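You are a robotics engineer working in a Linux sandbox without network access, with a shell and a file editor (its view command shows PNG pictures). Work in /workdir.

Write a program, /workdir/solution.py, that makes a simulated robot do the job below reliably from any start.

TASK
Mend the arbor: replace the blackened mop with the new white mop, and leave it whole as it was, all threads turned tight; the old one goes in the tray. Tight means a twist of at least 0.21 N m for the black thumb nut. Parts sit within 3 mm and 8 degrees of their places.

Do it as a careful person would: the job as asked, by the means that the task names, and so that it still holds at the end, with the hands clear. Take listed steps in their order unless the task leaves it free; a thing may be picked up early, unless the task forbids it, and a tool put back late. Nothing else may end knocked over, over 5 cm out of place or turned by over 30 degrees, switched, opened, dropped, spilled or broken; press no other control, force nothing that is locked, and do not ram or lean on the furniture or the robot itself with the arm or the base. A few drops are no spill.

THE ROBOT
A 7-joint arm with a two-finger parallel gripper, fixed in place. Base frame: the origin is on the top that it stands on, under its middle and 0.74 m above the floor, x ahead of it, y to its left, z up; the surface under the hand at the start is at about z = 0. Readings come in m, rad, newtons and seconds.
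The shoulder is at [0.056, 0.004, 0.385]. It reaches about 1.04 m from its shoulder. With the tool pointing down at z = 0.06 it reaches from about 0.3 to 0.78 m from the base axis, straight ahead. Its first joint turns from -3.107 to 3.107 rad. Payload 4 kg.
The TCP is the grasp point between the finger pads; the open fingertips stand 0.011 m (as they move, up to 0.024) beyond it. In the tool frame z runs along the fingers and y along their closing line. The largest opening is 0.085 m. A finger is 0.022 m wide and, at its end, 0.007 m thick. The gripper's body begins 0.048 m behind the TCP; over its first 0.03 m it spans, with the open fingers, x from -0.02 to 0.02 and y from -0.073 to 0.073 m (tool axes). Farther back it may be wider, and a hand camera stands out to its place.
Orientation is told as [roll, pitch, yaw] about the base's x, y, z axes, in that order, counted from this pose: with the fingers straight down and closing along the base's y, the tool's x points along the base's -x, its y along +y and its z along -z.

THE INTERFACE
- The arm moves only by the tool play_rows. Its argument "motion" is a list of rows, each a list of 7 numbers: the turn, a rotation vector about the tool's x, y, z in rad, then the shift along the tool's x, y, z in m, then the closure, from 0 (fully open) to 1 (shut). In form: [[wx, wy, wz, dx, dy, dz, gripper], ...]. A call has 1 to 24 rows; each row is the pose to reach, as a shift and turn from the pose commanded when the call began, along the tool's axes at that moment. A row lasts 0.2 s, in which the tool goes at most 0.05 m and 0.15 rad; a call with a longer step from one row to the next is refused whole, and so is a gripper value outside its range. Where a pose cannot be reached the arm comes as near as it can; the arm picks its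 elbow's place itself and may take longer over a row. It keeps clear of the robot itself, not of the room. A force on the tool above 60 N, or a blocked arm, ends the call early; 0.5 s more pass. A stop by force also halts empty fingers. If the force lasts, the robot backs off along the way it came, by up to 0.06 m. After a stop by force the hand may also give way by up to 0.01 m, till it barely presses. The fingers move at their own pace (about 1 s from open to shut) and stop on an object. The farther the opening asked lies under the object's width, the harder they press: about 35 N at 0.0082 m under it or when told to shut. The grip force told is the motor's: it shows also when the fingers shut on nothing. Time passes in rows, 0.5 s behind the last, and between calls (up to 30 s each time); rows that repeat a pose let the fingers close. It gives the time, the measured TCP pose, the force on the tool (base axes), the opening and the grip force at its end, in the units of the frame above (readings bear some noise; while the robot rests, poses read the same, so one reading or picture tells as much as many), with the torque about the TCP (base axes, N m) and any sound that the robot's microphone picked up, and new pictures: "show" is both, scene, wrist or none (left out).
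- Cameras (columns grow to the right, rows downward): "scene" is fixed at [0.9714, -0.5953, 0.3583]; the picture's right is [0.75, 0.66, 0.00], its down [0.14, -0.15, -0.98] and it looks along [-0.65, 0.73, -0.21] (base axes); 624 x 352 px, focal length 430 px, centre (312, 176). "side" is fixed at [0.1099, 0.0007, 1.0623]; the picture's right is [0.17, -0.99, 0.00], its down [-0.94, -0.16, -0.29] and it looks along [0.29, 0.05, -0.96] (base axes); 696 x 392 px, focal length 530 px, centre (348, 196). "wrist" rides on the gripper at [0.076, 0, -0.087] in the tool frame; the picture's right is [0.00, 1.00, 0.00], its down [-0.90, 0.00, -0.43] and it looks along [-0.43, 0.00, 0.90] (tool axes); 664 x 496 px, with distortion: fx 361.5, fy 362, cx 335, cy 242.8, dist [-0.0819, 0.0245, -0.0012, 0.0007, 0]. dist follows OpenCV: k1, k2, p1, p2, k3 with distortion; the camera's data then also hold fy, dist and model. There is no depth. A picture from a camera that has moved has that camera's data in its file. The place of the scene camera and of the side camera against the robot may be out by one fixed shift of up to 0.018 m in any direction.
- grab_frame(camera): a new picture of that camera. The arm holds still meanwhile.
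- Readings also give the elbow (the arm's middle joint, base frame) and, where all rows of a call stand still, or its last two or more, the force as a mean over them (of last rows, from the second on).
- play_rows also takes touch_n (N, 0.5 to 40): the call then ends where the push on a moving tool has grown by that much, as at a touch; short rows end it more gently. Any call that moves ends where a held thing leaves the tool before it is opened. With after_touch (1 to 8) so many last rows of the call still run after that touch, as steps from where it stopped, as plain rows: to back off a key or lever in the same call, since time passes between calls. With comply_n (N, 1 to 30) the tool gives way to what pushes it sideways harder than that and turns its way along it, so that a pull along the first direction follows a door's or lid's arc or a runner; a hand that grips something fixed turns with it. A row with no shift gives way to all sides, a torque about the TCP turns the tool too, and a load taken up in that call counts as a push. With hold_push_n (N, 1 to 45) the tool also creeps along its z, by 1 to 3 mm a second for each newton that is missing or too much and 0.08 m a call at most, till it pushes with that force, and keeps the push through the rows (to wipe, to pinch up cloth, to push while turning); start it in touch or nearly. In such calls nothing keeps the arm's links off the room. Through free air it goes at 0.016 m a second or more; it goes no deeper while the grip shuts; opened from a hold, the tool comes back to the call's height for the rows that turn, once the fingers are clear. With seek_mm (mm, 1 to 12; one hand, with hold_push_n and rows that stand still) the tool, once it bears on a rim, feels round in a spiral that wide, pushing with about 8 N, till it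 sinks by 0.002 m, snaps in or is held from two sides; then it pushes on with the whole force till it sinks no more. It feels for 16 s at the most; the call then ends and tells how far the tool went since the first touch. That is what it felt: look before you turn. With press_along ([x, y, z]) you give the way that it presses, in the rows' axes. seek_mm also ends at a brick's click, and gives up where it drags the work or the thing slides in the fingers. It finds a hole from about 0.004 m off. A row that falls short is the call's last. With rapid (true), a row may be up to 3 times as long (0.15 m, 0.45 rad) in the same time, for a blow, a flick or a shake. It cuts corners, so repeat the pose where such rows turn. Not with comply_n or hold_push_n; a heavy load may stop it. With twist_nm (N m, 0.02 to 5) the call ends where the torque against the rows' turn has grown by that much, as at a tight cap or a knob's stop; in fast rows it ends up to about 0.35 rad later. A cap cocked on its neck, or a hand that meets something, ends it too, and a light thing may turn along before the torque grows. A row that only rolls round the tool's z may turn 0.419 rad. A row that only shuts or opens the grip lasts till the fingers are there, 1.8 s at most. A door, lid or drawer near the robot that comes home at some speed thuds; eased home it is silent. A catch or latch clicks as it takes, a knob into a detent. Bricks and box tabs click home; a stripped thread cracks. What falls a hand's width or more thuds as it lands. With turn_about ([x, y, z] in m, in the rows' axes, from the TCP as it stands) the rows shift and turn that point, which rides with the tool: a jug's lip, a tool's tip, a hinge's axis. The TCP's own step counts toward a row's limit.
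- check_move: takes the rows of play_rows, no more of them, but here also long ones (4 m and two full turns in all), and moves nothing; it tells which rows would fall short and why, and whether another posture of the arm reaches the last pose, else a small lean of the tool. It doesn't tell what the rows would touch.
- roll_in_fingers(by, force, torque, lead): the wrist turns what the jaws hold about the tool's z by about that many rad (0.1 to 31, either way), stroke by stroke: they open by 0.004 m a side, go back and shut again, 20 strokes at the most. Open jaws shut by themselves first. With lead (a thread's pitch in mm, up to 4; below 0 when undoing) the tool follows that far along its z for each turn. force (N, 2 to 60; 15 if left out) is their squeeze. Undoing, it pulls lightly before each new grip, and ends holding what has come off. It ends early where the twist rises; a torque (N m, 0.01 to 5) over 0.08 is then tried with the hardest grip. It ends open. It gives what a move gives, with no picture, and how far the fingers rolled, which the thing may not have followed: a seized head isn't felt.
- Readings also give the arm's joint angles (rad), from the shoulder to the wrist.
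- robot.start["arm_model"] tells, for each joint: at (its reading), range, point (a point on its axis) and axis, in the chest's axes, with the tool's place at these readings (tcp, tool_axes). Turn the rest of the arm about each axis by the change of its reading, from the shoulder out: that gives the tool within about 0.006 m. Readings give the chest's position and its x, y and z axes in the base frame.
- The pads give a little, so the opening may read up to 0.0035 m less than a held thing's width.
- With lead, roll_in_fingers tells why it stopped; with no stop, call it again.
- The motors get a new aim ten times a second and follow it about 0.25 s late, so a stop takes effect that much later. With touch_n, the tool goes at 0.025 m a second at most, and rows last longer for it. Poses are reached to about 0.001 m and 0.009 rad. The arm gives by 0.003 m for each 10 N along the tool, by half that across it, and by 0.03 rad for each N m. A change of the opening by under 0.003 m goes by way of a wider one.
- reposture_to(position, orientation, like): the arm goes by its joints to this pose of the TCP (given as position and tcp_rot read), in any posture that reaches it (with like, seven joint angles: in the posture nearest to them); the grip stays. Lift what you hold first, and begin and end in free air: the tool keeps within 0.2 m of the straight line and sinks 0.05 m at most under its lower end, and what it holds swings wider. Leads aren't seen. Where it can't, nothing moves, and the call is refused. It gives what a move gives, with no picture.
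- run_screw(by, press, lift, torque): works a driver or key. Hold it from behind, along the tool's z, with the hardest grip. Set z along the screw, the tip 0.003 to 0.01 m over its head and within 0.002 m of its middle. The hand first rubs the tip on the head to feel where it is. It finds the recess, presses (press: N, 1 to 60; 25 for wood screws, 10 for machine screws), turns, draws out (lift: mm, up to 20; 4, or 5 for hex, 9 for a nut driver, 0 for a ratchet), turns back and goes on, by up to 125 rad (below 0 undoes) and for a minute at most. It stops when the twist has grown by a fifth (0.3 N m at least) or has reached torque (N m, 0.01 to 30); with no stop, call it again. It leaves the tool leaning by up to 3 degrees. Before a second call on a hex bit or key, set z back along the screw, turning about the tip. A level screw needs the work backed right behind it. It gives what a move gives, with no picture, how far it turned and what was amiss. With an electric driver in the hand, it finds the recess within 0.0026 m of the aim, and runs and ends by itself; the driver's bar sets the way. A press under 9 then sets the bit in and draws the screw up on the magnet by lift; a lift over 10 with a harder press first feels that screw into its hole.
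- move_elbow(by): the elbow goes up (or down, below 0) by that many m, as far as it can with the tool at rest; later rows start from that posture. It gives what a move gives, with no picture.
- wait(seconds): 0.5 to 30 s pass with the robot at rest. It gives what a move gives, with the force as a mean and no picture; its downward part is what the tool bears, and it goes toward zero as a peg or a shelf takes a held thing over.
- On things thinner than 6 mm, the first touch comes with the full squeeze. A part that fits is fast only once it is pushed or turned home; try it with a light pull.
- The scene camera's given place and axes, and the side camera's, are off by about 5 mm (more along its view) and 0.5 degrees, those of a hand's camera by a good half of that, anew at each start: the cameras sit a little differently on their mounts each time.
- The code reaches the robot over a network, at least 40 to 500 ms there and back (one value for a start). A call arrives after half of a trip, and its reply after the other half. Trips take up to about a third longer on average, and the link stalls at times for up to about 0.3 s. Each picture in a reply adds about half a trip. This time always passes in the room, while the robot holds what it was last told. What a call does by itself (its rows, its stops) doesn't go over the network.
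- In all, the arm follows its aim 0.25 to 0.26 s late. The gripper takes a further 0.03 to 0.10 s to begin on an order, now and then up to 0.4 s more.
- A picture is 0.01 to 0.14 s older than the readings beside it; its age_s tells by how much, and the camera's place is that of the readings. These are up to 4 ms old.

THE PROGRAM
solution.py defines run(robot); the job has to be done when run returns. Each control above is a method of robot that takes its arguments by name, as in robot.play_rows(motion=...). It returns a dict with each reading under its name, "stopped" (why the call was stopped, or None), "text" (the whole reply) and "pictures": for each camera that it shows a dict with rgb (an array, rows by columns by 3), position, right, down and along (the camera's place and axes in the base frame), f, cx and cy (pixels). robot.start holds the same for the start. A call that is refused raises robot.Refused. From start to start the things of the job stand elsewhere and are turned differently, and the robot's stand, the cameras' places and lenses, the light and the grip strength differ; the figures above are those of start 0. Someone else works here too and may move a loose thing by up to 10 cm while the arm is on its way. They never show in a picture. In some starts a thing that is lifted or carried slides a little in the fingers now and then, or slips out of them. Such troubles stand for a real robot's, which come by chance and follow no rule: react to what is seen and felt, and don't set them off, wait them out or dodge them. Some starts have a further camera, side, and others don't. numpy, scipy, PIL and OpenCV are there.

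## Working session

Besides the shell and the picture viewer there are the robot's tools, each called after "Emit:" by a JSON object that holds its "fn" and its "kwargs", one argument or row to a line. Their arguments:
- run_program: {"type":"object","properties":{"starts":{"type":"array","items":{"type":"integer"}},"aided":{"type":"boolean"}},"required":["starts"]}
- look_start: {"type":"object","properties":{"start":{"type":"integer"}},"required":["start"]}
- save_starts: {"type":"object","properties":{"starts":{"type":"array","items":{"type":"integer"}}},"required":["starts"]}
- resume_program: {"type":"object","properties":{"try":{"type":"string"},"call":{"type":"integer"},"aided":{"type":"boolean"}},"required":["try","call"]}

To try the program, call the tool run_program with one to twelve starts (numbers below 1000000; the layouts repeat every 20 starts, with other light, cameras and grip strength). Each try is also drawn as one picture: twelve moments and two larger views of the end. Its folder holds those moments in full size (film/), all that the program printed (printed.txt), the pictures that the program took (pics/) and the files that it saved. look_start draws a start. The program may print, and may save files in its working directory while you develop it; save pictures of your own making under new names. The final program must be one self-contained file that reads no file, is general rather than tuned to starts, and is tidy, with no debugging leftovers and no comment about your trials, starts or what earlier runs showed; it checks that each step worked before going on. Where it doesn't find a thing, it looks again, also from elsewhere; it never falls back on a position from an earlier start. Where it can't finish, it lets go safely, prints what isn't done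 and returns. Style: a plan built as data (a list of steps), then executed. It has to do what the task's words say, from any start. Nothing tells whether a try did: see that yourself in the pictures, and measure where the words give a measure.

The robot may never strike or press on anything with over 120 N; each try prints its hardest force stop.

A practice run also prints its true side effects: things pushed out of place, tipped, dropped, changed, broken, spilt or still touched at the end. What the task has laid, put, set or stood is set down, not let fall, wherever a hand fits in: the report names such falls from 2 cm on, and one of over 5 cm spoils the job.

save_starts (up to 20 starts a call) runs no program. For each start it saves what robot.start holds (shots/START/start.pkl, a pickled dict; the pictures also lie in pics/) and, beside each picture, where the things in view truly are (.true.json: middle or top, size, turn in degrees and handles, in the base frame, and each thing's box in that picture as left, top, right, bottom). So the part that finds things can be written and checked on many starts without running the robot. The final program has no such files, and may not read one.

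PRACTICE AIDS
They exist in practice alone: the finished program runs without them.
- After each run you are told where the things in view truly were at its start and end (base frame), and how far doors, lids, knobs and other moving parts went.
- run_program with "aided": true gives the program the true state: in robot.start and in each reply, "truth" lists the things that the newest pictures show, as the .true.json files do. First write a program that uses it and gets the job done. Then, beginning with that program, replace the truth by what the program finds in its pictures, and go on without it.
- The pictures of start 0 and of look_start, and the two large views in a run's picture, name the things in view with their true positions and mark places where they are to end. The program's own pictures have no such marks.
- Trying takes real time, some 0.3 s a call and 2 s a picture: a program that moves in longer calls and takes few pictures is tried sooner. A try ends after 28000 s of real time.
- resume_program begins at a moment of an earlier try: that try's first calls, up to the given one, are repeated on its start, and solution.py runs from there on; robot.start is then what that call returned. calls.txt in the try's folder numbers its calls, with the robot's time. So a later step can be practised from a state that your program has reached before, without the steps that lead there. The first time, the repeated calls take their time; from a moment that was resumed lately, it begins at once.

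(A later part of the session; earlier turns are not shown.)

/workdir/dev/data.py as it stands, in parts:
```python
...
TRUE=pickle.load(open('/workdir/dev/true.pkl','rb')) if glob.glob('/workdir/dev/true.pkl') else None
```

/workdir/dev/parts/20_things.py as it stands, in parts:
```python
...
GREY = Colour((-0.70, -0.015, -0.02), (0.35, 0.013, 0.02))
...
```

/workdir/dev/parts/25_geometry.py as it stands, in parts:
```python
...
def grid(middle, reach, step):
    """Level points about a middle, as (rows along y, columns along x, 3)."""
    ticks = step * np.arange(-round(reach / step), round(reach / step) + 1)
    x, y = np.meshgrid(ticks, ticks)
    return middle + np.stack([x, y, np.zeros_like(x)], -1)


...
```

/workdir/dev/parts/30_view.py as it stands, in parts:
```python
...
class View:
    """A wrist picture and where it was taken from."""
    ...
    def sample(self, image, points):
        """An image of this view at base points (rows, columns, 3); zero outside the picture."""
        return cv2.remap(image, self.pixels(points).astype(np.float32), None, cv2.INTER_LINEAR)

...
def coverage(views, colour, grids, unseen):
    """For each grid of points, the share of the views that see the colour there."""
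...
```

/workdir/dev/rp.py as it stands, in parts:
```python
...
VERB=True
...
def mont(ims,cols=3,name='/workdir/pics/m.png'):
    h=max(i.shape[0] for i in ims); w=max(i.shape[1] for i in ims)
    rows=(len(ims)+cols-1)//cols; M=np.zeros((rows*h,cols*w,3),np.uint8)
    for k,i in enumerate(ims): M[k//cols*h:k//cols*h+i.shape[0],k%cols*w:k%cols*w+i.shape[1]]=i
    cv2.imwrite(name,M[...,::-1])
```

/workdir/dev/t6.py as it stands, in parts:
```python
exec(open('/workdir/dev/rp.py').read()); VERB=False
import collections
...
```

```bash
cd /workdir && sed -n 1,420p dev/parts/60_job*
```

```text
# ---------------------------------------------------------------- the job

SURVEY_HEIGHT = 0.42
HOVER = 0.21                # a held part passes over the spindle at this height of the TCP
LOW_LOOK = 0.09
LOOK_BACK = 0.045           # the hand stands back so far to see past what it holds
DEEP_LEAN = 0.6             # keeps the palm off the spindle while the fingers reach the old mop
LEANS = (-0.65, -0.3, 0.0, 0.3, 0.6, 0.95)      # at any of these the hand clears the table
LOWEST_ON_SPINDLE = 0.1175  # the upright palm meets the spindle at this height of the TCP
RUNNING_TWIST, FINAL_TWIST, PROOF_TWIST, STUCK_TWIST = 0.17, 0.36, 0.30, 0.7
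LIFTING_PULL = 9            # more than this, in newtons, means that a part has caught
TRIES = 8

# lean: of the hand when the part is level; offset: from the TCP to its place, in the tool's axes.
Grasp = namedtuple("Grasp", "part lean offset")


def planned_grasp(part):
    if part is OLD_MOP:
        return Grasp(part, DEEP_LEAN, axes(0.0, DEEP_LEAN).T @ [-0.003, 0.0, -0.0083])
    return Grasp(part, 0.0, np.array([0.0, 0.0, fingertip(2 * part.radius) - part.bite]))


def pose_for(grasp, place, yaw):
    """The pose in which this grasp has its part at the place."""
    return Pose(place - axes(yaw, grasp.lean) @ grasp.offset, yaw, grasp.lean)


def pinch_pose(part, middle, floor, yaw, lean):
    """The pose with the pads at a part's middle, as far as their corners stay over the floor."""
    along = axes(yaw, lean)[:, 2]
    tip = middle + 0.005 * along
    short = max(floor + 0.002 + FINGER_HALF_WIDTH * abs(np.sin(lean)) - tip[2], 0.0)
    tip = tip + short * (UP - 0.5 * np.sign(lean) * heading(yaw))
    return Pose(tip - fingertip(2 * part.radius) * along, yaw, lean)


def look_pose(pose, z, back=LOOK_BACK):
    return pose._replace(place=at_height(pose.place + back * heading(pose.yaw), z))


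class Job:
    """The steps of the plan and the skills that they are made of."""

    def __init__(self, robot):
        self.arm, self.bench = Arm(robot), Bench()
        self.mount = np.zeros(6)
        self.held = None
        self.misses = Counter()

    # ---- moving and looking

    def look(self, picture=None):
        """A view without the fingers and what they hold."""
        balls = finger_balls(self.arm.width)
        if self.held:
            part = self.held.part
            middle = self.held.offset - self.arm.axes[2] * part.height / 2
            balls = np.vstack([balls, [*middle, np.hypot(part.radius, part.height / 2)]])
        balls[:, :3] = self.arm.place + balls[:, :3] @ self.arm.axes.T
        return View(picture or self.arm.picture(), self.mount).hide(balls)

    def grips(self, part):
        return abs(self.arm.width - 2 * part.radius) < 0.004

    def check_held(self):
        if self.held and not self.grips(self.held.part):
            raise Trouble(f"the {self.held.part.name} isn't between the fingers")

    def travel(self, goal):
        """Goes up, across at a height that clears everything, and down."""
        arm, solids = self.arm, self.bench.solids()
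        for z in (HOVER, 0.28, 0.36):
            start, end = (look_pose(p, max(z, p.place[2]), 0.0) for p in (arm.pose, goal))
            ends = min(clearance(solids, [pose], arm.width) for pose in (start, end))
            if clearance(solids, between(start, end, 0.02), arm.width) > min(ends - 0.003, 0.025):
                break
        for pose in (start, end, goal):
            if np.abs(np.hstack(pose) - np.hstack(arm.pose)).max() > 1e-4:
                arm.move(pose)
                self.check_held()
            if pose is start:
                arm.anchor()

    def rise_over(self, place):
        """Goes high above a place and into the usual posture, with the elbow up."""
        arm = self.arm
        if arm.pose.place[2] < HOVER - 0.01:
            arm.lift_to(HOVER)
        if arm.pose.place[2] < 0.34:
            arm.move(arm.pose._replace(place=at_radius(arm.pose.place, 0.33, 0.67, 0.35)))
        arm.reposture(Pose(at_radius(place, 0.42, 0.58, SURVEY_HEIGHT), outward_yaw(place), 0.0))

    def best_way(self, part, options):
        """The choice of the best option (gap, awkwardness, way, choice) that is free and in reach."""
        here = look_pose(self.arm.pose, max(HOVER, self.arm.pose.place[2]), 0.0)
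        for gap, _, way, choice in sorted(options, key=lambda option: option[1] - option[0]):
            if gap > -0.005 and self.arm.reaches([here] + way):
                DBG('way', part.name, gap, way[-1].yaw - outward_yaw(way[-1].place), way[-1].lean)  # DEV
                return choice
        raise Trouble(f"the hand has no room or reach for the {part.name}")

    def choose_yaw(self, grasp, place, without, back=LOOK_BACK):
        """The yaw for working at a place: clear of the other things, in reach, easy on the wrist."""
        easiest = 1.2 if grasp.lean else 0.0    # leaning outward would fold the wrist straight
        solids, width = self.bench.solids(without), 2 * grasp.part.radius + 0.02
        options = []
        for turn in np.linspace(-2.4, 2.4, 17):
            pose = pose_for(grasp, place, outward_yaw(place) + turn)
            way = [look_pose(pose, HOVER, back), look_pose(pose, HOVER, 0.0), pose]
            low = look_pose(pose, max(LOW_LOOK, pose.place[2]))
            gap = clearance(solids, way + [low] + between(way[1], pose, 0.02), width)
            options.append((min(gap, 0.03), 0.003 * abs(abs(turn) - easiest), way, pose.yaw))
        return self.best_way(grasp.part, options)

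    def nut_sweep(self):
        """The lowest and highest yaw between which the hand can turn round the nut."""
        top, solids = at_height(self.bench.top, stack_top(STACK)), self.bench.solids(without=["arbor"])
        yaws = outward_yaw(top) + np.linspace(-2.25, 2.25, 31)
        gaps = np.array([clearance(solids, [Pose(top + 0.012 * UP, yaw, 0.0)], 0.045) for yaw in yaws])
        runs = ndimage.label(gaps >= min(0.015, np.median(gaps)))[0]
        longest = yaws[runs == np.bincount(runs)[1:].argmax() + 1]
        return longest[0], longest[-1]

    # ---- finding things

    def views_round(self, place):
        """Three views from high above a place, with the hand turned between them."""
        self.rise_over(place)
        pose, views = self.arm.pose, []
        for turn in (0.0, -2.0, 2.0):
            self.arm.move(pose._replace(yaw=pose.yaw + turn), 1.0, 0.4)
            views.append(self.look())
        return views

    def find_arbor(self):
        """Finds the arbor roughly, from where the hand starts or from along the table."""
        picture = self.arm.robot.start["pictures"].get("wrist")
        for azimuth in (None, azimuth_of(self.arm.place), 0.3, 1.0, -0.5, 1.7, -1.2):
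            if azimuth is not None:
                self.rise_over(0.55 * heading(azimuth))
            view = self.look(picture if azimuth is None else None)
            spot = find_shape([view], ARBOR_SHAPE, self.arm.place, 0.7, 0.007, np.pi)
            if spot.score > 0.25:
                self.bench.arbor = spot
                return
        raise Trouble("the arbor wasn't found")

    def survey(self):
        """Finds the arbor, the tray, the leaflet and the lying parts; looks further afield if it must."""
        bench, views = self.bench, []
        centre, wanted = bench.arbor.place, list(bench.lying)
        for aside in (np.zeros(3), *ring(0.25, 4)):
            views += self.views_round(centre + aside)
            arbor = find_shape(views, BLOCK_SHAPE, bench.arbor.place, 0.16, 0.004, np.pi)
            tray = find_shape(views, TRAY_SHAPE, centre, 0.6, 0.006, TURN / 4)
            found = arbor.score > 0.33 and tray.score > 0.4
            if found:
                bench.arbor, bench.tray = arbor, tray
                wanted = [part for part in wanted if not self.spot_part(views, part)]
                if not wanted:
                    break
        if not found:
            raise Trouble("the arbor and the tray weren't both found")
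        if not bench.overview:
            leaflet = find_shape(views, LEAFLET_SHAPE, centre, 0.7, 0.01, TURN)
            bench.leaflet = leaflet if leaflet.score > 0.12 else None
        bench.overview = views
        for part in wanted:
            bench.astray[part] = bench.lying.pop(part)
        if wanted:
            raise Trouble("not seen lying flat: " + ", ".join(part.name for part in wanted))

    def spot_part(self, views, part):
        """Looks in the views for a part lying flat, first near where it was last known to be."""
        bench = self.bench
        near = at_height(bench.lying[part], part.height)
        for reach in (0.14, 0.55):
            seen = [s for s in (find_part(view, part, near, reach) for view in views) if s]
            seen = [s for s in seen if apart(s.place, bench.arbor.place) > 0.05]
            agreeing = max(([s for s in seen if apart(s.place, one.place) < 0.014] for one in seen),
                           key=lambda group: sum(s.quality for s in group), default=[])
            if len(agreeing) > 1:
                place = np.mean([s.place for s in agreeing], axis=0)
                bench.lying[part] = place + TRAY_FLOOR * UP * bench.in_tray(place)
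                return True
        return False

    def see_stack(self, yaw):
        """Looks at the spindle from close by and notes where it is. Returns the picture."""
        bench = self.bench
        for _ in range(3):
            self.travel(look_pose(Pose(bench.top, yaw, 0.0), HOVER))
            picture = self.arm.picture()
            view = self.look(picture)
            seen = find_stack(view, bench.stack, bench.rise, bench.top, 0.02)
            if seen:
                bench.arbor = bench.arbor._replace(place=at_height(seen.place, 0))
                return picture
            block = find_shape([view], BLOCK_SHAPE, bench.top, 0.14, 0.004, np.pi)
            if block.score < 0.2 or apart(block.place, bench.top) < 0.015:
                break
            bench.arbor = block
        raise Trouble(f"the {bench.stack[-1].name} wasn't seen on the spindle")

    def see_lying(self, part, yaw):
        """Looks at a lying part from close by and notes where it is. Returns the view."""
        bench = self.bench
        pose = look_pose(Pose(bench.lying[part], yaw, 0.0), LOW_LOOK, 0.03)
        if apart(pose.place, self.arm.pose.place) < 0.06:
            self.arm.lift_to(LOW_LOOK, 0.02)
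            self.arm.move(pose, 0.02)
        else:
            self.travel(pose)
        view = self.look().hide(bench.stack_balls())
        seen = find_part(view, part, bench.lying[part], 0.02)
        if not seen:
            raise Trouble(f"the {part.name} isn't where it was")
        bench.lying[part] = seen.place
        return view

    def see_tray(self, yaw, lean):
        bench = self.bench
        self.travel(look_pose(Pose(bench.tray.place, yaw, lean), HOVER, 0.12))
        view = self.look()
        tray = find_shape([view], TRAY_SHAPE, bench.tray.place, 0.04, 0.002, TURN / 4)
        if tray.score < 0.5:
            raise Trouble("the tray isn't where it was")
        bench.tray = tray
        return view

    def see_held(self, picture):
        """The held part's place in the tool frame."""
        arm, part = self.arm, self.held.part._replace(colour=ANY_COLOUR)
        seen = find_part(View(picture, self.mount), part, arm.place + arm.axes @ self.held.offset, 0.012)
        if not seen:
            raise Trouble(f"the {part.name} doesn't sit square in the fingers")
        return CAMERA_PLACE + arm.axes.T @ (seen.place - picture["position"])

    # ---- taking

    def open_for(self, part):
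        self.arm.closure = closure_for(2 * part.radius + 0.018)

    def grip(self, part):
        self.arm.set_fingers(2 * part.radius - 0.012)
        if not self.grips(part):
            raise Trouble(f"the fingers didn't close on the {part.name}")

    def close_on(self, part, pose):
        """Comes down over a part with open fingers and grips it."""
        arm = self.arm
        arm.move(look_pose(pose, arm.pose.place[2], 0.0), 0.012)
        near = pose.place[2] + 0.05
        if ((arm.pose.place[2] > near + 0.01 and arm.lift_to(near, 0.012, touch_n=8))
                or (arm.feel_to(pose.place[2], 8) and arm.place[2] > pose.place[2] + 0.002)):
            raise Trouble(f"the fingers met something above the {part.name}")
        self.grip(part)

    def lift_held(self):
        if self.arm.feel_to(HOVER, LIFTING_PULL):
            raise Trouble(f"the {self.held.part.name} caught on something")
        self.check_held()

    def take_from_spindle(self, part):
        bench, grasp = self.bench, planned_grasp(part)
        yaw = self.choose_yaw(grasp, bench.top, without=["arbor"])
        self.open_for(part)
        self.see_stack(yaw)
        self.close_on(part, pose_for(grasp, bench.top, yaw))
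        self.held = grasp
        bench.stack.pop()
        self.lift_held()

    def take_from_table(self, part):
        """Takes a lying part; where that fails twice, it first moves the part to a better place."""
        bench, grasp = self.bench, planned_grasp(part)
        self.misses[part] += 1
        if self.misses[part] % 3 == 0:
            bench.astray[part] = bench.lying.pop(part)
            self.retrieve(part)
        yaw = self.choose_yaw(grasp, bench.lying[part], without=[part])
        self.open_for(part)
        self.see_lying(part, yaw)
        self.close_on(part, pose_for(grasp, bench.lying[part], yaw))
        self.held = grasp
        del bench.lying[part]
        self.held = grasp._replace(offset=self.see_held(self.arm.picture()))
        del self.misses[part]

    # ---- putting

    def let_go(self, gap=0.012):
        self.arm.set_fingers(2 * self.held.part.radius + gap)
        self.held = None

    def lower_onto(self, place, yaw):
        """Sets the held part down at a place, by touch."""
        arm, part = self.arm, self.held.part
        pose = pose_for(self.held, place + part.height * UP, yaw)
        arm.move(look_pose(pose, arm.pose.place[2], 0.0), 0.02)
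        arm.lift_to(pose.place[2] + 0.035, 0.025)
        touched = arm.feel_to(pose.place[2] - 0.015, 3)
        self.check_held()
        if not touched or arm.place[2] > pose.place[2] + 0.018:
            raise Trouble(f"the {part.name} didn't come to rest at the right height")

    def set_down(self):
        """Sets the held part down on a free place on the table."""
        bench, part = self.bench, self.held.part
        place = bench.parking_place()
        yaw = self.choose_yaw(self.held, place + part.height * UP, without=[])
        self.travel(look_pose(pose_for(self.held, place, yaw), LOW_LOOK))
        round_it = np.stack([place + ring(r) for r in np.linspace(0.005, part.radius + 0.015, 5)])
        if next(coverage([self.look()], GREY, [round_it], 1.0)).mean() < 0.6:
            raise Trouble("something lies at the place chosen on the table")
        self.lower_onto(place, yaw)
        self.let_go()
        bench.lying[part] = place + part.height * UP

    def put_on_table(self):
        part = self.held.part
        self.set_down()
        self.see_lying(part, self.arm.pose.yaw)

    def put_in_tray(self):
        bench, part, lean = self.bench, self.held.part, self.held.lean
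        floor = at_height(bench.tray.place, TRAY_FLOOR)
        yaw = self.choose_yaw(self.held, floor + part.height * UP, without=["tray"], back=0.12)
        self.see_tray(yaw, lean)
        floor = at_height(bench.tray.place, TRAY_FLOOR)
        self.lower_onto(floor, yaw)
        round_it = np.stack([floor + ring(r) for r in (0.040, 0.046)])
        view = self.look()
        if view.sample(view.shows(RED), round_it).sum() < 0.5 * view.sample(view.open, round_it).sum():
            raise Trouble("the tray isn't under the hand")
        self.let_go(0.010)
        bench.lying[part] = floor + part.height * UP
        self.arm.lift_to(LOW_LOOK, 0.012)
        seen = find_part(self.see_tray(yaw, lean), part, bench.lying[part], 0.028)
        if not seen:
            raise Trouble(f"the {part.name} wasn't seen in the tray")
        bench.lying[part] = seen.place
        self.rise_over(bench.arbor.place)

    def put_on_spindle(self):
        """Lines the held part up with the spindle by sight and slides it home by touch."""
        arm, bench, part = self.arm, self.bench, self.held.part
        seat = stack_top(bench.stack) + part.height + loose_rise(part)
        yaw = self.choose_yaw(self.held, at_height(bench.top, max(seat, 0.12)), without=["arbor"])
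        slide = self.see_held(self.see_stack(yaw)) - self.held.offset
        DBG('hold', part.name, self.held.offset * 1e3, (self.held.offset + slide) * 1e3, (self.held.offset + slide / 2) * 1e3)  # DEV
        if np.linalg.norm(slide) > 0.0014:
            raise Trouble(f"the {part.name} has slid in the fingers")
        pose = pose_for(self.held._replace(offset=self.held.offset + slide / 2), at_height(bench.top, seat), yaw)
        home = max(pose.place[2], LOWEST_ON_SPINDLE)
        arm.move(look_pose(pose, HOVER, 0.0), 0.006)
        for push, *arguments in ((arm.feel_to, home - 0.008, 5), (arm.feel_to, home - 0.008, 9),
                                 (arm.seek, 2), (arm.seek, 4)):
            if arm.place[2] > home + 0.005:
                push(*arguments)
        self.check_held()
        if not -0.007 < arm.place[2] - home <= 0.005:
            raise Trouble(f"the {part.name} didn't go home on the spindle")
        self.let_go()
        bench.push(part)
        arm.lift_to(HOVER, 0.02)
        self.see_stack(yaw)

    # ---- the steps of the plan

    def look_round(self):
        """Finds all things, and from several looks at the nut learns how the camera sits."""
        bench = self.bench
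        if not bench.overview:
            self.find_arbor()
            bench.lying[NEW_MOP] = bench.arbor.place
            self.survey()
        low, high = self.nut_sweep()
        views = list(bench.overview)
        for yaw in (high, (low + high) / 2, low):
            views.append(self.look(self.see_stack(yaw)))
            if low < yaw < high:
                self.arm.raise_elbow()
        for _ in range(2):
            nut = [(view, find_stack(view, STACK, 0.0, bench.top, 0.015)) for view in views]
            mop = [(view, find_part(view, NEW_MOP, bench.lying[NEW_MOP], 0.015)) for view in views]
            seen = [[(view, s.place) for view, s in each if s] for each in (nut, mop)]
            if len(seen[0]) < 4:
                raise Trouble("the nut wasn't seen from enough sides")
            self.mount = solve_mount([each for each in seen if len(each) > 1])
            for view in views:
                view.correct(self.mount)
        DBG('mount', self.mount * 1e3, [len(each) for each in seen], np.ptp([p for _, p in seen[0]], axis=0) * 1e3)  # DEV
        if np.ptp([place for _, place in seen[0]], axis=0).max() > 0.003:
            raise Trouble("the looks at the nut don't agree")

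    def take_nut(self, yaw):
        """Grips the nut on the spindle."""
        self.open_for(NUT)
        self.see_stack(yaw)
        self.close_on(NUT, pose_for(planned_grasp(NUT), self.bench.top, yaw))

    def swing_open(self, yaw):
        """Lets the nut go, turns the hand round it and takes it again."""
        self.arm.set_fingers(2 * NUT.radius + 0.011)
        z = max(self.arm.pose.place[2], stack_top(STACK) + planned_grasp(NUT).offset[2])
        self.arm.move(Pose(at_height(self.bench.top, z), yaw, 0.0), 1.0, 0.4)
        self.grip(NUT)

    def unscrew(self):
        """Undoes the nut stroke by stroke and lifts it off."""
        arm, bench = self.arm, self.bench
        if NUT not in bench.stack:
            return
        low, high = self.nut_sweep()
        self.take_nut(low)
        angle = (THREAD_TURNS + 0.35 - bench.nut_rise / PITCH) * TURN
```

```bash
cd /workdir && sed -n 420,640p dev/parts/60_job*; cat dev/parts/70_plan.py; cat dev/devtail.py; cat dev/ed.py dev/tr.sh; cat dev/rp.py
```

```text
        angle = (THREAD_TURNS + 0.35 - bench.nut_rise / PITCH) * TURN
        strokes = int(np.ceil(angle / (high - low)))
        for done in range(1, strokes + 8):
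            turn = angle / strokes if done <= strokes else high - low
            if arm.screw(bench.top, turn, twist_nm=STUCK_TWIST):
                raise Trouble("the nut is stuck")
            bench.nut_rise = min(bench.nut_rise + PITCH * turn / TURN, loose_rise(NUT))
            if done >= strokes:
                z = arm.pose.place[2]
                if not arm.feel_to(z + 0.006, 6):
                    break
                arm.lift_to(z, 0.002)
            self.swing_open(low)
        else:
            raise Trouble("the nut doesn't come off")
        self.held = planned_grasp(NUT)
        bench.stack.pop()
        self.lift_held()

    def carry(self, part, to):
        """Brings a part, from wherever it is, to the table, the tray or the spindle."""
        bench = self.bench
        if part in bench.lying:
            if to == ("tray" if bench.in_tray(bench.lying[part]) else "table"):
                return
            self.take_from_table(part)
        elif to == "spindle":
            self.see_stack(np.mean(self.nut_sweep()))
            return
        elif not self.held:
            self.take_from_spindle(part)
        {"table": self.put_on_table, "tray": self.put_in_tray, "spindle": self.put_on_spindle}[to]()

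    def tighten(self):
        """Runs the nut down stroke by stroke, turns it tight and tries it once more."""
        arm, bench = self.arm, self.bench
        if NUT in bench.lying:
            self.carry(NUT, "spindle")
        low, high = self.nut_sweep()
        self.take_nut(high)
        arm.lift_to(arm.pose.place[2] - 0.0007)
        for _ in range(int((THREAD_TURNS + 4) * TURN / (high - low))):
            z, seated = arm.pose.place[2], arm.screw(bench.top, low - arm.pose.yaw, twist_nm=RUNNING_TWIST)
            bench.nut_rise = max(bench.nut_rise + arm.pose.place[2] - z, 0.0)
            if seated:
                if arm.pose.yaw < low + 1.2:
                    self.swing_open(low + 1.2)
                if (arm.screw(bench.top, -1.0, 0.03, twist_nm=FINAL_TWIST)
                        and arm.screw(bench.top, -0.15, 0.02, twist_nm=PROOF_TWIST)):
                    break
            self.swing_open(high)
        else:
            raise Trouble("the nut doesn't come tight")
        arm.set_fingers(2 * NUT.radius + 0.014)
        arm.lift_to(HOVER, 0.02)
        DBG('tight', bench.nut_rise)  # DEV
        if bench.nut_rise > 2 * PITCH:
            self.unscrew()
            raise Trouble("the nut bound before it was down")
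        bench.nut_rise = 0.0
        self.see_stack((low + high) / 2)

    def stand_clear(self):
        """Checks from above that the old mop is still in the tray."""
        self.survey()
        self.carry(OLD_MOP, "tray")

    # ---- after trouble

    def free_hand(self):
        """Lifts the hand clear. A part that has slipped out, or doesn't come along, is astray."""
        arm = self.arm
        arm.rest()
        low = arm.pose.place[2] < HOVER - 0.001
        if self.held and self.grips(self.held.part):
            if not (low and arm.feel_to(HOVER, LIFTING_PULL)):
                return
            self.let_down()
        elif self.held:
            self.bench.astray[self.held.part], self.held = arm.place, None
            arm.set_fingers(arm.width + 0.012)
        else:
            arm.set_fingers(arm.width + 0.006)
        if low:
            arm.feel_to(HOVER, 25)

    def let_down(self):
        """Lowers the held part onto whatever is under it and lets it go."""
        self.arm.feel_to(0.0, 5)
        self.bench.astray[self.held.part] = self.arm.place
        self.let_go()

    def recover(self):
        """Empties the hand, looks at everything again and lays out what has gone astray."""
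        bench = self.bench
        self.free_hand()
        if not bench.overview:
            return
        for part, place in list(bench.astray.items()):
            if apart(place, bench.top) < 0.12 and self.fell_on_spindle(part):
                bench.push(part)
                del bench.astray[part]
        self.survey()
        if self.held:
            self.put_on_table()
        for part in list(bench.astray):
            self.retrieve(part)

    def fell_on_spindle(self, part):
        bench = self.bench
        self.open_for(part)
        self.travel(look_pose(Pose(bench.top, np.mean(self.nut_sweep()), 0.0), HOVER))
        seen = find_stack(self.look(), bench.stack + [part], loose_rise(part), bench.top, 0.01)
        return seen is not None and seen.quality > 0.38

    def search_for(self, part):
        """Finds an astray part from high above, in wider and wider looks, and then from close by."""
        bench, near = self.bench, self.bench.astray[part]
        for aside in (np.zeros(3), *ring(0.3, 4)):
            views = [view.hide(bench.stack_balls()) for view in self.views_round(near + aside)]
            rests = bench.likely_rests(views, part, self.arm.place)
            for _ in range(3):
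                guess = find_solid(views, part, rests) if len(rests) else None
                if guess is None or guess.score < 0.22:
                    break
                solid = self.see_solid(part, guess.middle)
                if solid:
                    return solid
                rests = rests[apart(rests, guess.middle) > 0.02]
        raise Trouble(f"the {part.name} wasn't found")

    def see_solid(self, part, near):
        """A part near a place in whatever attitude, from three close looks; or None."""
        bench = self.bench
        poses = [Pose(at_radius(near, 0.40, 0.66, 0.26), outward_yaw(near) + turn, 0.0) for turn in (1.6, 0, -1.6)]
        if clearance(bench.solids(), between(poses[0], poses[-1], 1.0), self.arm.width) < 0.02:
            poses = [look_pose(pose, 0.34, 0.0) for pose in poses]
        views = []
        for pose in poses:
            self.travel(pose)
            views.append(self.look().hide(bench.stack_balls()))
        solid = find_solid(views, part, bench.ground(grid(near, 0.018, 0.002)).reshape(-1, 3))
        if solid.score < 0.28:
            return None
        return solid._replace(pole=UP) if solid.pole[2] > 0.95 else solid

    def take_astray(self, part, solid):
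        """Grips a part across its diameter, so that a new lean of the hand turns its pole upward."""
        arm, bench, (middle, pole, _) = self.arm, self.bench, solid
        solids, options = bench.solids(), []
        floor = max(middle[2] - underside(part, pole[2]), bench.ground(middle)[2])
        turns = (azimuth_of(pole) - azimuth_of(middle) + np.arange(24) * TURN / 24) % TURN - np.pi
        for turn, lean in product(turns[abs(turns) < 2.5], LEANS):
            pose = pinch_pose(part, middle, floor, outward_yaw(middle) + turn, lean)
            if abs(pole @ heading(pose.yaw + TURN / 4)) < 0.2:
                tilt = np.arctan2(pole @ heading(pose.yaw), pole[2])
                wanted = lean - np.clip(tilt, -TURN / 4, TURN / 4)
                release = np.clip(wanted, LEANS[0], LEANS[-1])
                way = [look_pose(pose, HOVER, 0.0), pose]
                gap = clearance(solids, between(*way, 0.02), 2 * part.radius + 0.018)
                awkward = 0.015 * abs(wanted - release) + 0.003 * abs(lean) + 0.001 * abs(abs(turn) - 1.2)
                options.append((min(gap, 0.015), awkward, way, (pose, release, tilt + release - lean)))
        pose, release, tilt = self.best_way(part, options)
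        DBG('astray', pose.place, pose.yaw, pose.lean, release, tilt)  # DEV
        self.open_for(part)
        self.travel(look_pose(pose, HOVER, 0.0))
        self.close_on(part, pose)
        rise = (part.height - underside(part, np.cos(tilt))) * axes(0.0, release)[2]
        self.held = Grasp(part, release, arm.axes.T @ (middle - arm.place) + rise)
        del bench.astray[part]
        self.lift_held()

    def retrieve(self, part):
        """Finds an astray part and lays it flat on a free place, the nut with its step down."""
        arm, bench = self.arm, self.bench
        solid = self.search_for(part)
        if part is OLD_MOP and solid.pole[2] > 0.95 and bench.in_tray(solid.middle):
            bench.lying[part] = solid.middle + part.height / 2 * UP
            del bench.astray[part]
            return
        for _ in range(5):
            self.take_astray(part, solid)
            pole = arm.axes.T @ solid.pole
            self.set_down()
            pole = arm.axes @ pole
            if pole[2] > 0.85:
                view = self.see_lying(part, arm.pose.yaw)
                if part is not NUT or not shows_boss(view, bench.lying[part]):
                    return
                pole = -UP
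            bench.astray[part] = bench.lying.pop(part)
            arm.lift_to(LOW_LOOK, 0.012)
            self.rise_over(bench.astray[part])
            solid = self.see_solid(part, bench.astray[part])
            if solid is None:
                break
            solid = solid._replace(pole=np.copysign(1, solid.pole @ pole) * solid.pole)
        raise Trouble(f"the {part.name} doesn't lie right")

    def give_up(self):
        """Sets down what is held and leaves the hand clear of everything."""
        for action in (self.free_hand, self.set_down, self.let_down, self.free_hand):
            try:
                if self.held or action == self.free_hand:
                    action()
            except (Trouble, self.arm.robot.Refused) as trouble:
                print(f"While letting go: {trouble}")


# ---------------------------------------------------------------- the plan

PLAN = [
    ("find the things", Job.look_round),
    ("unscrew the nut", Job.unscrew),
    ("lay the nut aside", Job.carry, NUT, "table"),
    ("lay the flange aside", Job.carry, FLANGE, "table"),
    ("lay the red mop aside", Job.carry, RED_MOP, "table"),
    ("lay the spacer aside", Job.carry, SPACER, "table"),
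    ("put the blackened mop in the tray", Job.carry, OLD_MOP, "tray"),
    ("put the white mop on", Job.carry, NEW_MOP, "spindle"),
    ("put the spacer back", Job.carry, SPACER, "spindle"),
    ("put the red mop back", Job.carry, RED_MOP, "spindle"),
    ("put the flange back", Job.carry, FLANGE, "spindle"),
    ("put the nut back", Job.carry, NUT, "spindle"),
    ("tighten the nut", Job.tighten),
    ("stand clear", Job.stand_clear),
]


def attempt(job, name, action, *arguments):
    """Does one step, recovering from trouble between tries. Returns whether it worked."""
    for tried in range(TRIES):
        try:
            if tried:
                job.recover()
            action(job, *arguments)
            return True
        except (Trouble, job.arm.robot.Refused) as trouble:
            print(f"{name}: {trouble}")
    return False


def run(robot):
    job = Job(robot)
    for number, step in enumerate(PLAN):
        DBG('STEP', step[0])  # DEV
        if not attempt(job, *step):
            job.give_up()
            print("Not done: " + "; ".join(name for name, *_ in PLAN[number:]))
            return
    print("Done: the white mop is on, the nut is tight and the blackened mop is in the tray.")


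# ---- dev logging
import pickle, time, builtins, traceback
LOG, LINES = [], []
def fmt(x):
    if isinstance(x, np.ndarray): return np.array2string(x, precision=4 if abs(x).max() < 1 else 2, suppress_small=True, separator=',').replace(' ', '')
    if isinstance(x, (float, np.floating)): return '%.3f' % x
    return str(x)
def DBG(*a):
    LINES.append(' '.join(fmt(x) for x in a)); LOG.append(('dbg', a))
def print(*a):
    DBG('PRINT', *a); builtins.print(*a)
class Spy:
    def __init__(s, r):
        s.r = r; s.start = r.start; s.Refused = r.Refused; s.n = 0; s.last = r.start
        LOG.append(('start', {}, r.start))
    def __getattr__(s, name):
        def f(**kw):
            s.n += 1
            try: o = getattr(s.r, name)(**kw)
            except s.Refused as e:
                LINES.append('%d %s REFUSED %s' % (s.n, name, e)); raise
            LOG.append((name, kw, o))
            k = {a: b for a, b in kw.items() if a not in ('motion', 'like', 'position', 'orientation', 'camera')}
            if 'position' in o:
                s.last = o
                extra = [l for l in o['text'].split('\n') if 'sound' in l or 'heard' in l or 'reach' in l]
                LINES.append('%d %.1f %s%s n%d p%s y%.2f q%s F%s M%.2f w%.4f %s %s' % (s.n, o['time'], name[:4], k or '', len(kw.get('motion', [])), fmt(np.array(o['position'])), o['tcp_rot'][2], ",".join("%.1f" % q for q in o["joint angles"][4:]), o['wrist_force'], o['moment'][2], o['width'], (o['stopped'] or '')[:150], extra or ''))
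            elif name == 'grab_frame':
                LINES.append('%d pic[%d] %s' % (s.n, len(LOG) - 1, ' '.join('%s%s/%s' % (t['name'].split()[-2][:3] + t['name'].split()[-1][:3], t['centre'], t['tilt']) for t in o.get('truth', []) if 'centre' in t and ' ' in t['name'] and t['name'] not in ('yellow sisal mop', 'arbor leaflet') and not (t['name'] in ('steel flange', 'brass spacer') and .045 < t['centre'][2] < .08)).replace(', ', ',')))
            elif 'every row' not in o['text']: LINES.append('%d check %s' % (s.n, o['text'][:80].replace('\n', ' ')))
            return o
        return f
_run = run
def run(robot):
    t = time.time()
    try: _run(Spy(robot))
    except Exception: DBG('CRASH', traceback.format_exc()); raise
    finally:
        open('trace.txt', 'w').write('\n'.join(LINES) + '\n'); pickle.dump(LOG, open('log.pkl', 'wb'))
        builtins.print('real %.0f s' % (time.time() - t))
def sub(f,a,b,n=1):
    p='/workdir/dev/parts/'+f; s=open(p).read(); assert s.count(a)>=1,(f,a); assert n!=1 or s.count(a)==1,(f,a,s.count(a)); open(p,'w').write(s.replace(a,b))
#!/bin/bash
# usage: dev/tr.sh RUNDIR from-pattern nlines   (short trace; only truth of the named part)
f=/workdir/runs/$1/trace.txt
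grep -n "" $f | sed -n "/$2/,\$p" | head -${3:-60} | sed -E 's/^[0-9]+://; s/stopped in row ([0-9]+): the force on the tool changed.*/TOUCH\1/; s/; the commanded pose is now the measured one/ MEAS/; s/arbblo\[[^]]*\]\/0 //' | { if [ -n "$4" ]; then python3 -c "
import sys,re
for l in sys.stdin:
    if ' pic[' in l:
        w=l.split(); l=' '.join(w[:2]+[x for x in w[2:] if re.match('$4',x)])+'\n'
    sys.stdout.write(l)"; else cat; fi; } | cut -c1-200
import pickle, numpy as np, cv2, glob, sys
sys.path.insert(0,'/workdir/dev')
def DBG(*a):
    if VERB: print(*[np.round(x,4) if isinstance(x,(np.ndarray,float,np.floating)) else x for x in a])
VERB=True
for f in sorted(glob.glob('/workdir/dev/parts/*.py')): exec(open(f).read())
def load(run): return pickle.load(open('/workdir/runs/%s/log.pkl'%run,'rb'))
def reading(log,i):
    for e in log[:i][::-1]:
        if e[0]!='dbg' and 'position' in e[2]: return e[2]
def mount(log):
    m=np.zeros(6)
    for e in log:
        if e[0]=='dbg' and e[1][0]=='mount': m=e[1][1]/1e3
    return m
def pic(log,i): return log[i][2]['pictures']['wrist']
class FakeRobot:
    def __init__(s,r): s.start=r
def job_at(log,i):
    j=Job(FakeRobot(reading(log,i))); j.mount=mount(log); return j
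def crop(log,i,box=(200,150,470,420),s=2):
    im=pic(log,i)['rgb'][box[1]:box[3],box[0]:box[2]]
    return cv2.resize(im,None,fx=s,fy=s,interpolation=cv2.INTER_CUBIC)
def mont(ims,cols=3,name='/workdir/pics/m.png'):
    h=max(i.shape[0] for i in ims); w=max(i.shape[1] for i in ims)
    rows=(len(ims)+cols-1)//cols; M=np.zeros((rows*h,cols*w,3),np.uint8)
    for k,i in enumerate(ims): M[k//cols*h:k//cols*h+i.shape[0],k%cols*w:k%cols*w+i.shape[1]]=i
    cv2.imwrite(name,M[...,::-1])
```

```bash
cd /workdir && cat dev/probe6.py; cat dev/stats.py; ls; ls tries 2>/dev/null | tail -30
```

```text
# probe: drop parts while carrying, and take pictures of where they lie
NAMES = {NUT: 'black thumb nut', FLANGE: 'steel flange', RED_MOP: 'red felt mop', SPACER: 'brass spacer', OLD_MOP: 'blackened mop'}
def drop(job, part):
    arm, bench, robot = job.arm, job.bench, job.arm.robot
    rng = np.random.default_rng(int(abs(bench.arbor.place[0]) * 1e5) + len(bench.stack))
    if not job.held: job.take_from_spindle(part)
    place = bench.parking_place()
    arm.anchor()
    goal = Pose(at_height(place, HOVER), outward_yaw(place) if not arm.pose.lean else arm.pose.yaw, arm.pose.lean)
    mid = between(arm.pose, goal, 0.04)
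    k = int(rng.integers(0, len(mid) + 1))
    poses = mid + between(goal, goal._replace(place=at_height(place, 0.10)), 0.04)
    rows = arm.rows(poses)[:24]
    for r in rows[k:]: r[6] = (0.0852 - 2 * part.radius - 0.008) / 0.0855
    arm.closure = rows[-1][6]
    arm.reading = robot.play_rows(motion=rows[:max(len(mid), k + 2)])
    arm.pose = poses[:max(len(mid), k + 2)][-1]
    job.held = None
    arm.set_fingers(0.085)
    arm.lift_to(0.3)
    n = len(LOG); job.views_round(bench.arbor.place)
    got = [t for e in LOG[n:] if e[0] == 'grab_frame' for t in e[2]['truth'] if t['name'] == NAMES[part]
           and not (apart(t['centre'], bench.arbor.place) < 0.006 and t['centre'][2] < 0.085)]
    DBG('SURVEY', part.name, [i for i in range(n, len(LOG)) if LOG[i][0] == 'grab_frame'])
    if not got:
        print(part.name, 'not in view'); return
    t = got[-1]; c = np.array(t['centre'])
    print(part.name, 'k', k, len(mid), 'r %.2f' % apart(c, 0), 'from arbor %.3f' % apart(c, bench.arbor.place), 'z', c[2], 'tilt', t['tilt'], 'yaw', t['yaw'])
    if apart(c, bench.arbor.place) < 0.006:
        bench.stack.append(part); bench.nut_rise = PITCH * THREAD_TURNS
        return drop(job, part)
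    bench.lying[part] = at_height(c, c[2] + part.height / 2)
    over = np.clip(apart(c, 0), 0.40, 0.66) * heading(azimuth_of(c))
    pose = Pose(at_height(over, 0.26), outward_yaw(c), 0.0)
    n = len(LOG)
    for turn in (0.0, -1.6, 1.6):
        p = pose._replace(yaw=pose.yaw + turn)
        if clearance(bench.solids(), between(pose, p, 0.02), 0.085) < 0.02: p = p._replace(place=at_height(p.place, 0.36))
        try:
            job.travel(p); arm.picture()
        except Trouble as e: print('look', e); arm.lift_to(0.3)
    DBG('CLOSE', part.name, [i for i in range(n, len(LOG)) if LOG[i][0] == 'grab_frame'], t)
    job.rise_over(bench.arbor.place)
PLAN = PLAN[:2] + [('drop', drop, p) for p in (NUT, FLANGE, RED_MOP, SPACER, OLD_MOP)]
TRIES = 1
import sys,glob,pickle,numpy as np,re
for d in sorted(glob.glob('/workdir/runs/%s_start*'%sys.argv[1]),key=lambda s:int(s.split('start')[1])):
    log=pickle.load(open(d+'/log.pkl','rb')); step=''; out=[]; fmax=(0,''); arb=None; minq=(9,''); tight=[]; seeks=[]
    for i,e in enumerate(log):
        if e[0]=='dbg':
            if e[1][0]=='STEP': step=e[1][1]
            if e[1][0]=='hold' and np.abs(e[1][2]-e[1][3]).max()>1.5: out.append('slide %s %s->%s'%(e[1][1],np.round(e[1][2],1),np.round(e[1][4],1)))
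            continue
        o=e[2]
        if 'wrist_force' in o:
            f=np.linalg.norm(o['wrist_force'])
            if f>fmax[0]: fmax=(round(f,1),step[:14])
            if 'seek_mm' in e[1]: seeks.append(step[8:14])
            if 'heard' in o['text']: out.append('%s@%s'%(re.search('heard[^\n]*',o['text']).group(0),step))
            if e[1].get('twist_nm') in (.36,.3): tight.append('%.2f'%o['moment'][2])
        for t in o.get('truth',[]):
            if t['name']=='arbor block':
                c=np.array(t['centre'])
                if arb is not None and np.linalg.norm(c-arb)>.0019: out.append('arbor moved %.0f @%s'%(np.linalg.norm(c-arb)*1e3,step))
                arb=c
    print(d.split('/')[-1],'Fmax',fmax,'seeks',seeks,'M',tight,out)
__pycache__
dev
pics
runs
shots
solution.py
start0
```

```bash
cd /workdir && cat dev/data.py | head -40; cat > /tmp/w.py <<'E'
exec(open('/workdir/dev/rp.py').read()); VERB=False
from data import load as dload, TRUE
ims=[]
for i in range(20):
    d=dload(i)
    views=[View(d[k][0],np.zeros(6)) for k in ('s0','s1','s2')]
    cells=grid(np.array([0.4,0.1,0]),0.75,0.005)
    rgb=np.zeros(cells.shape); n=np.zeros(cells.shape[:2])
    for v,k in zip(views,('s0','s1','s2')):
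        s=v.sample(v.open,cells); rgb+=v.sample(d[k][0]['rgb'],cells); n+=s
    im=(rgb/np.maximum(n,1)[...,None]).astype(np.uint8)
    g=next(coverage(views,GREY,[cells],0.0))>0.55
    im=im.copy(); cs,_=cv2.findContours(g.astype(np.uint8),cv2.RETR_LIST,cv2.CHAIN_APPROX_NONE); cv2.drawContours(im,[c for c in cs if len(c)>60],-1,(255,0,255),1)
    px=lambda p:(int((p[0]-.4+.75)/.005),int((p[1]-.1+.75)/.005))
    cv2.circle(im,px((0,0)),8,(0,0,255),2); cv2.circle(im,px(d['start'][1]['position']),4,(255,255,0),2)
    im=im[::-1].copy(); cv2.putText(im,str(i),(5,20),0,.7,(0,255,0),2); ims.append(im)
mont(ims,5)
E
python /tmp/w.py
```

```text
import pickle,glob,numpy as np
LEAF={0:(.214,.374,0),1:(.776,-.152,161),2:(.282,.256,-15),3:(.646,.367,-128),4:(.264,.55,2),5:(.36,.265,10),6:(.385,.231,0),8:(.495,.124,-43),9:(.319,.549,5),10:(.156,.341,9),11:(.813,.111,-136),13:(.811,.238,-139),14:(.262,.304,-4),15:(.299,.394,13),16:(.266,.375,11),17:(.151,.328,1),18:(-.01,.492,40),19:(.807,-.295,-175)}
def raw(i): return pickle.load(open(glob.glob('/workdir/runs/00[89]_start%d/log.pkl'%(20+i))[0],'rb'))
def load(i):
    D={}
    for n,o,l in raw(i):
        D[n]=(o['pictures']['wrist'],l or o)
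        if n=='start': D['scene']=(o['pictures']['scene'],o)
    return D
def true(i):
    T={}
    for n,o,l in raw(i):
        for t in o['truth']:
            k={'arbor block':'arbor','white mop':'white','scrap':'tray','arbor leaflet':'leaflet'}.get(t['name'])
            if k: T[k]=tuple(t.get('centre',t.get('top'))[:2])+(t['yaw'],)
    if 'leaflet' not in T and i in LEAF: T['leaflet']=LEAF[i]
    return T
TRUE=pickle.load(open('/workdir/dev/true.pkl','rb')) if glob.glob('/workdir/dev/true.pkl') else None
```

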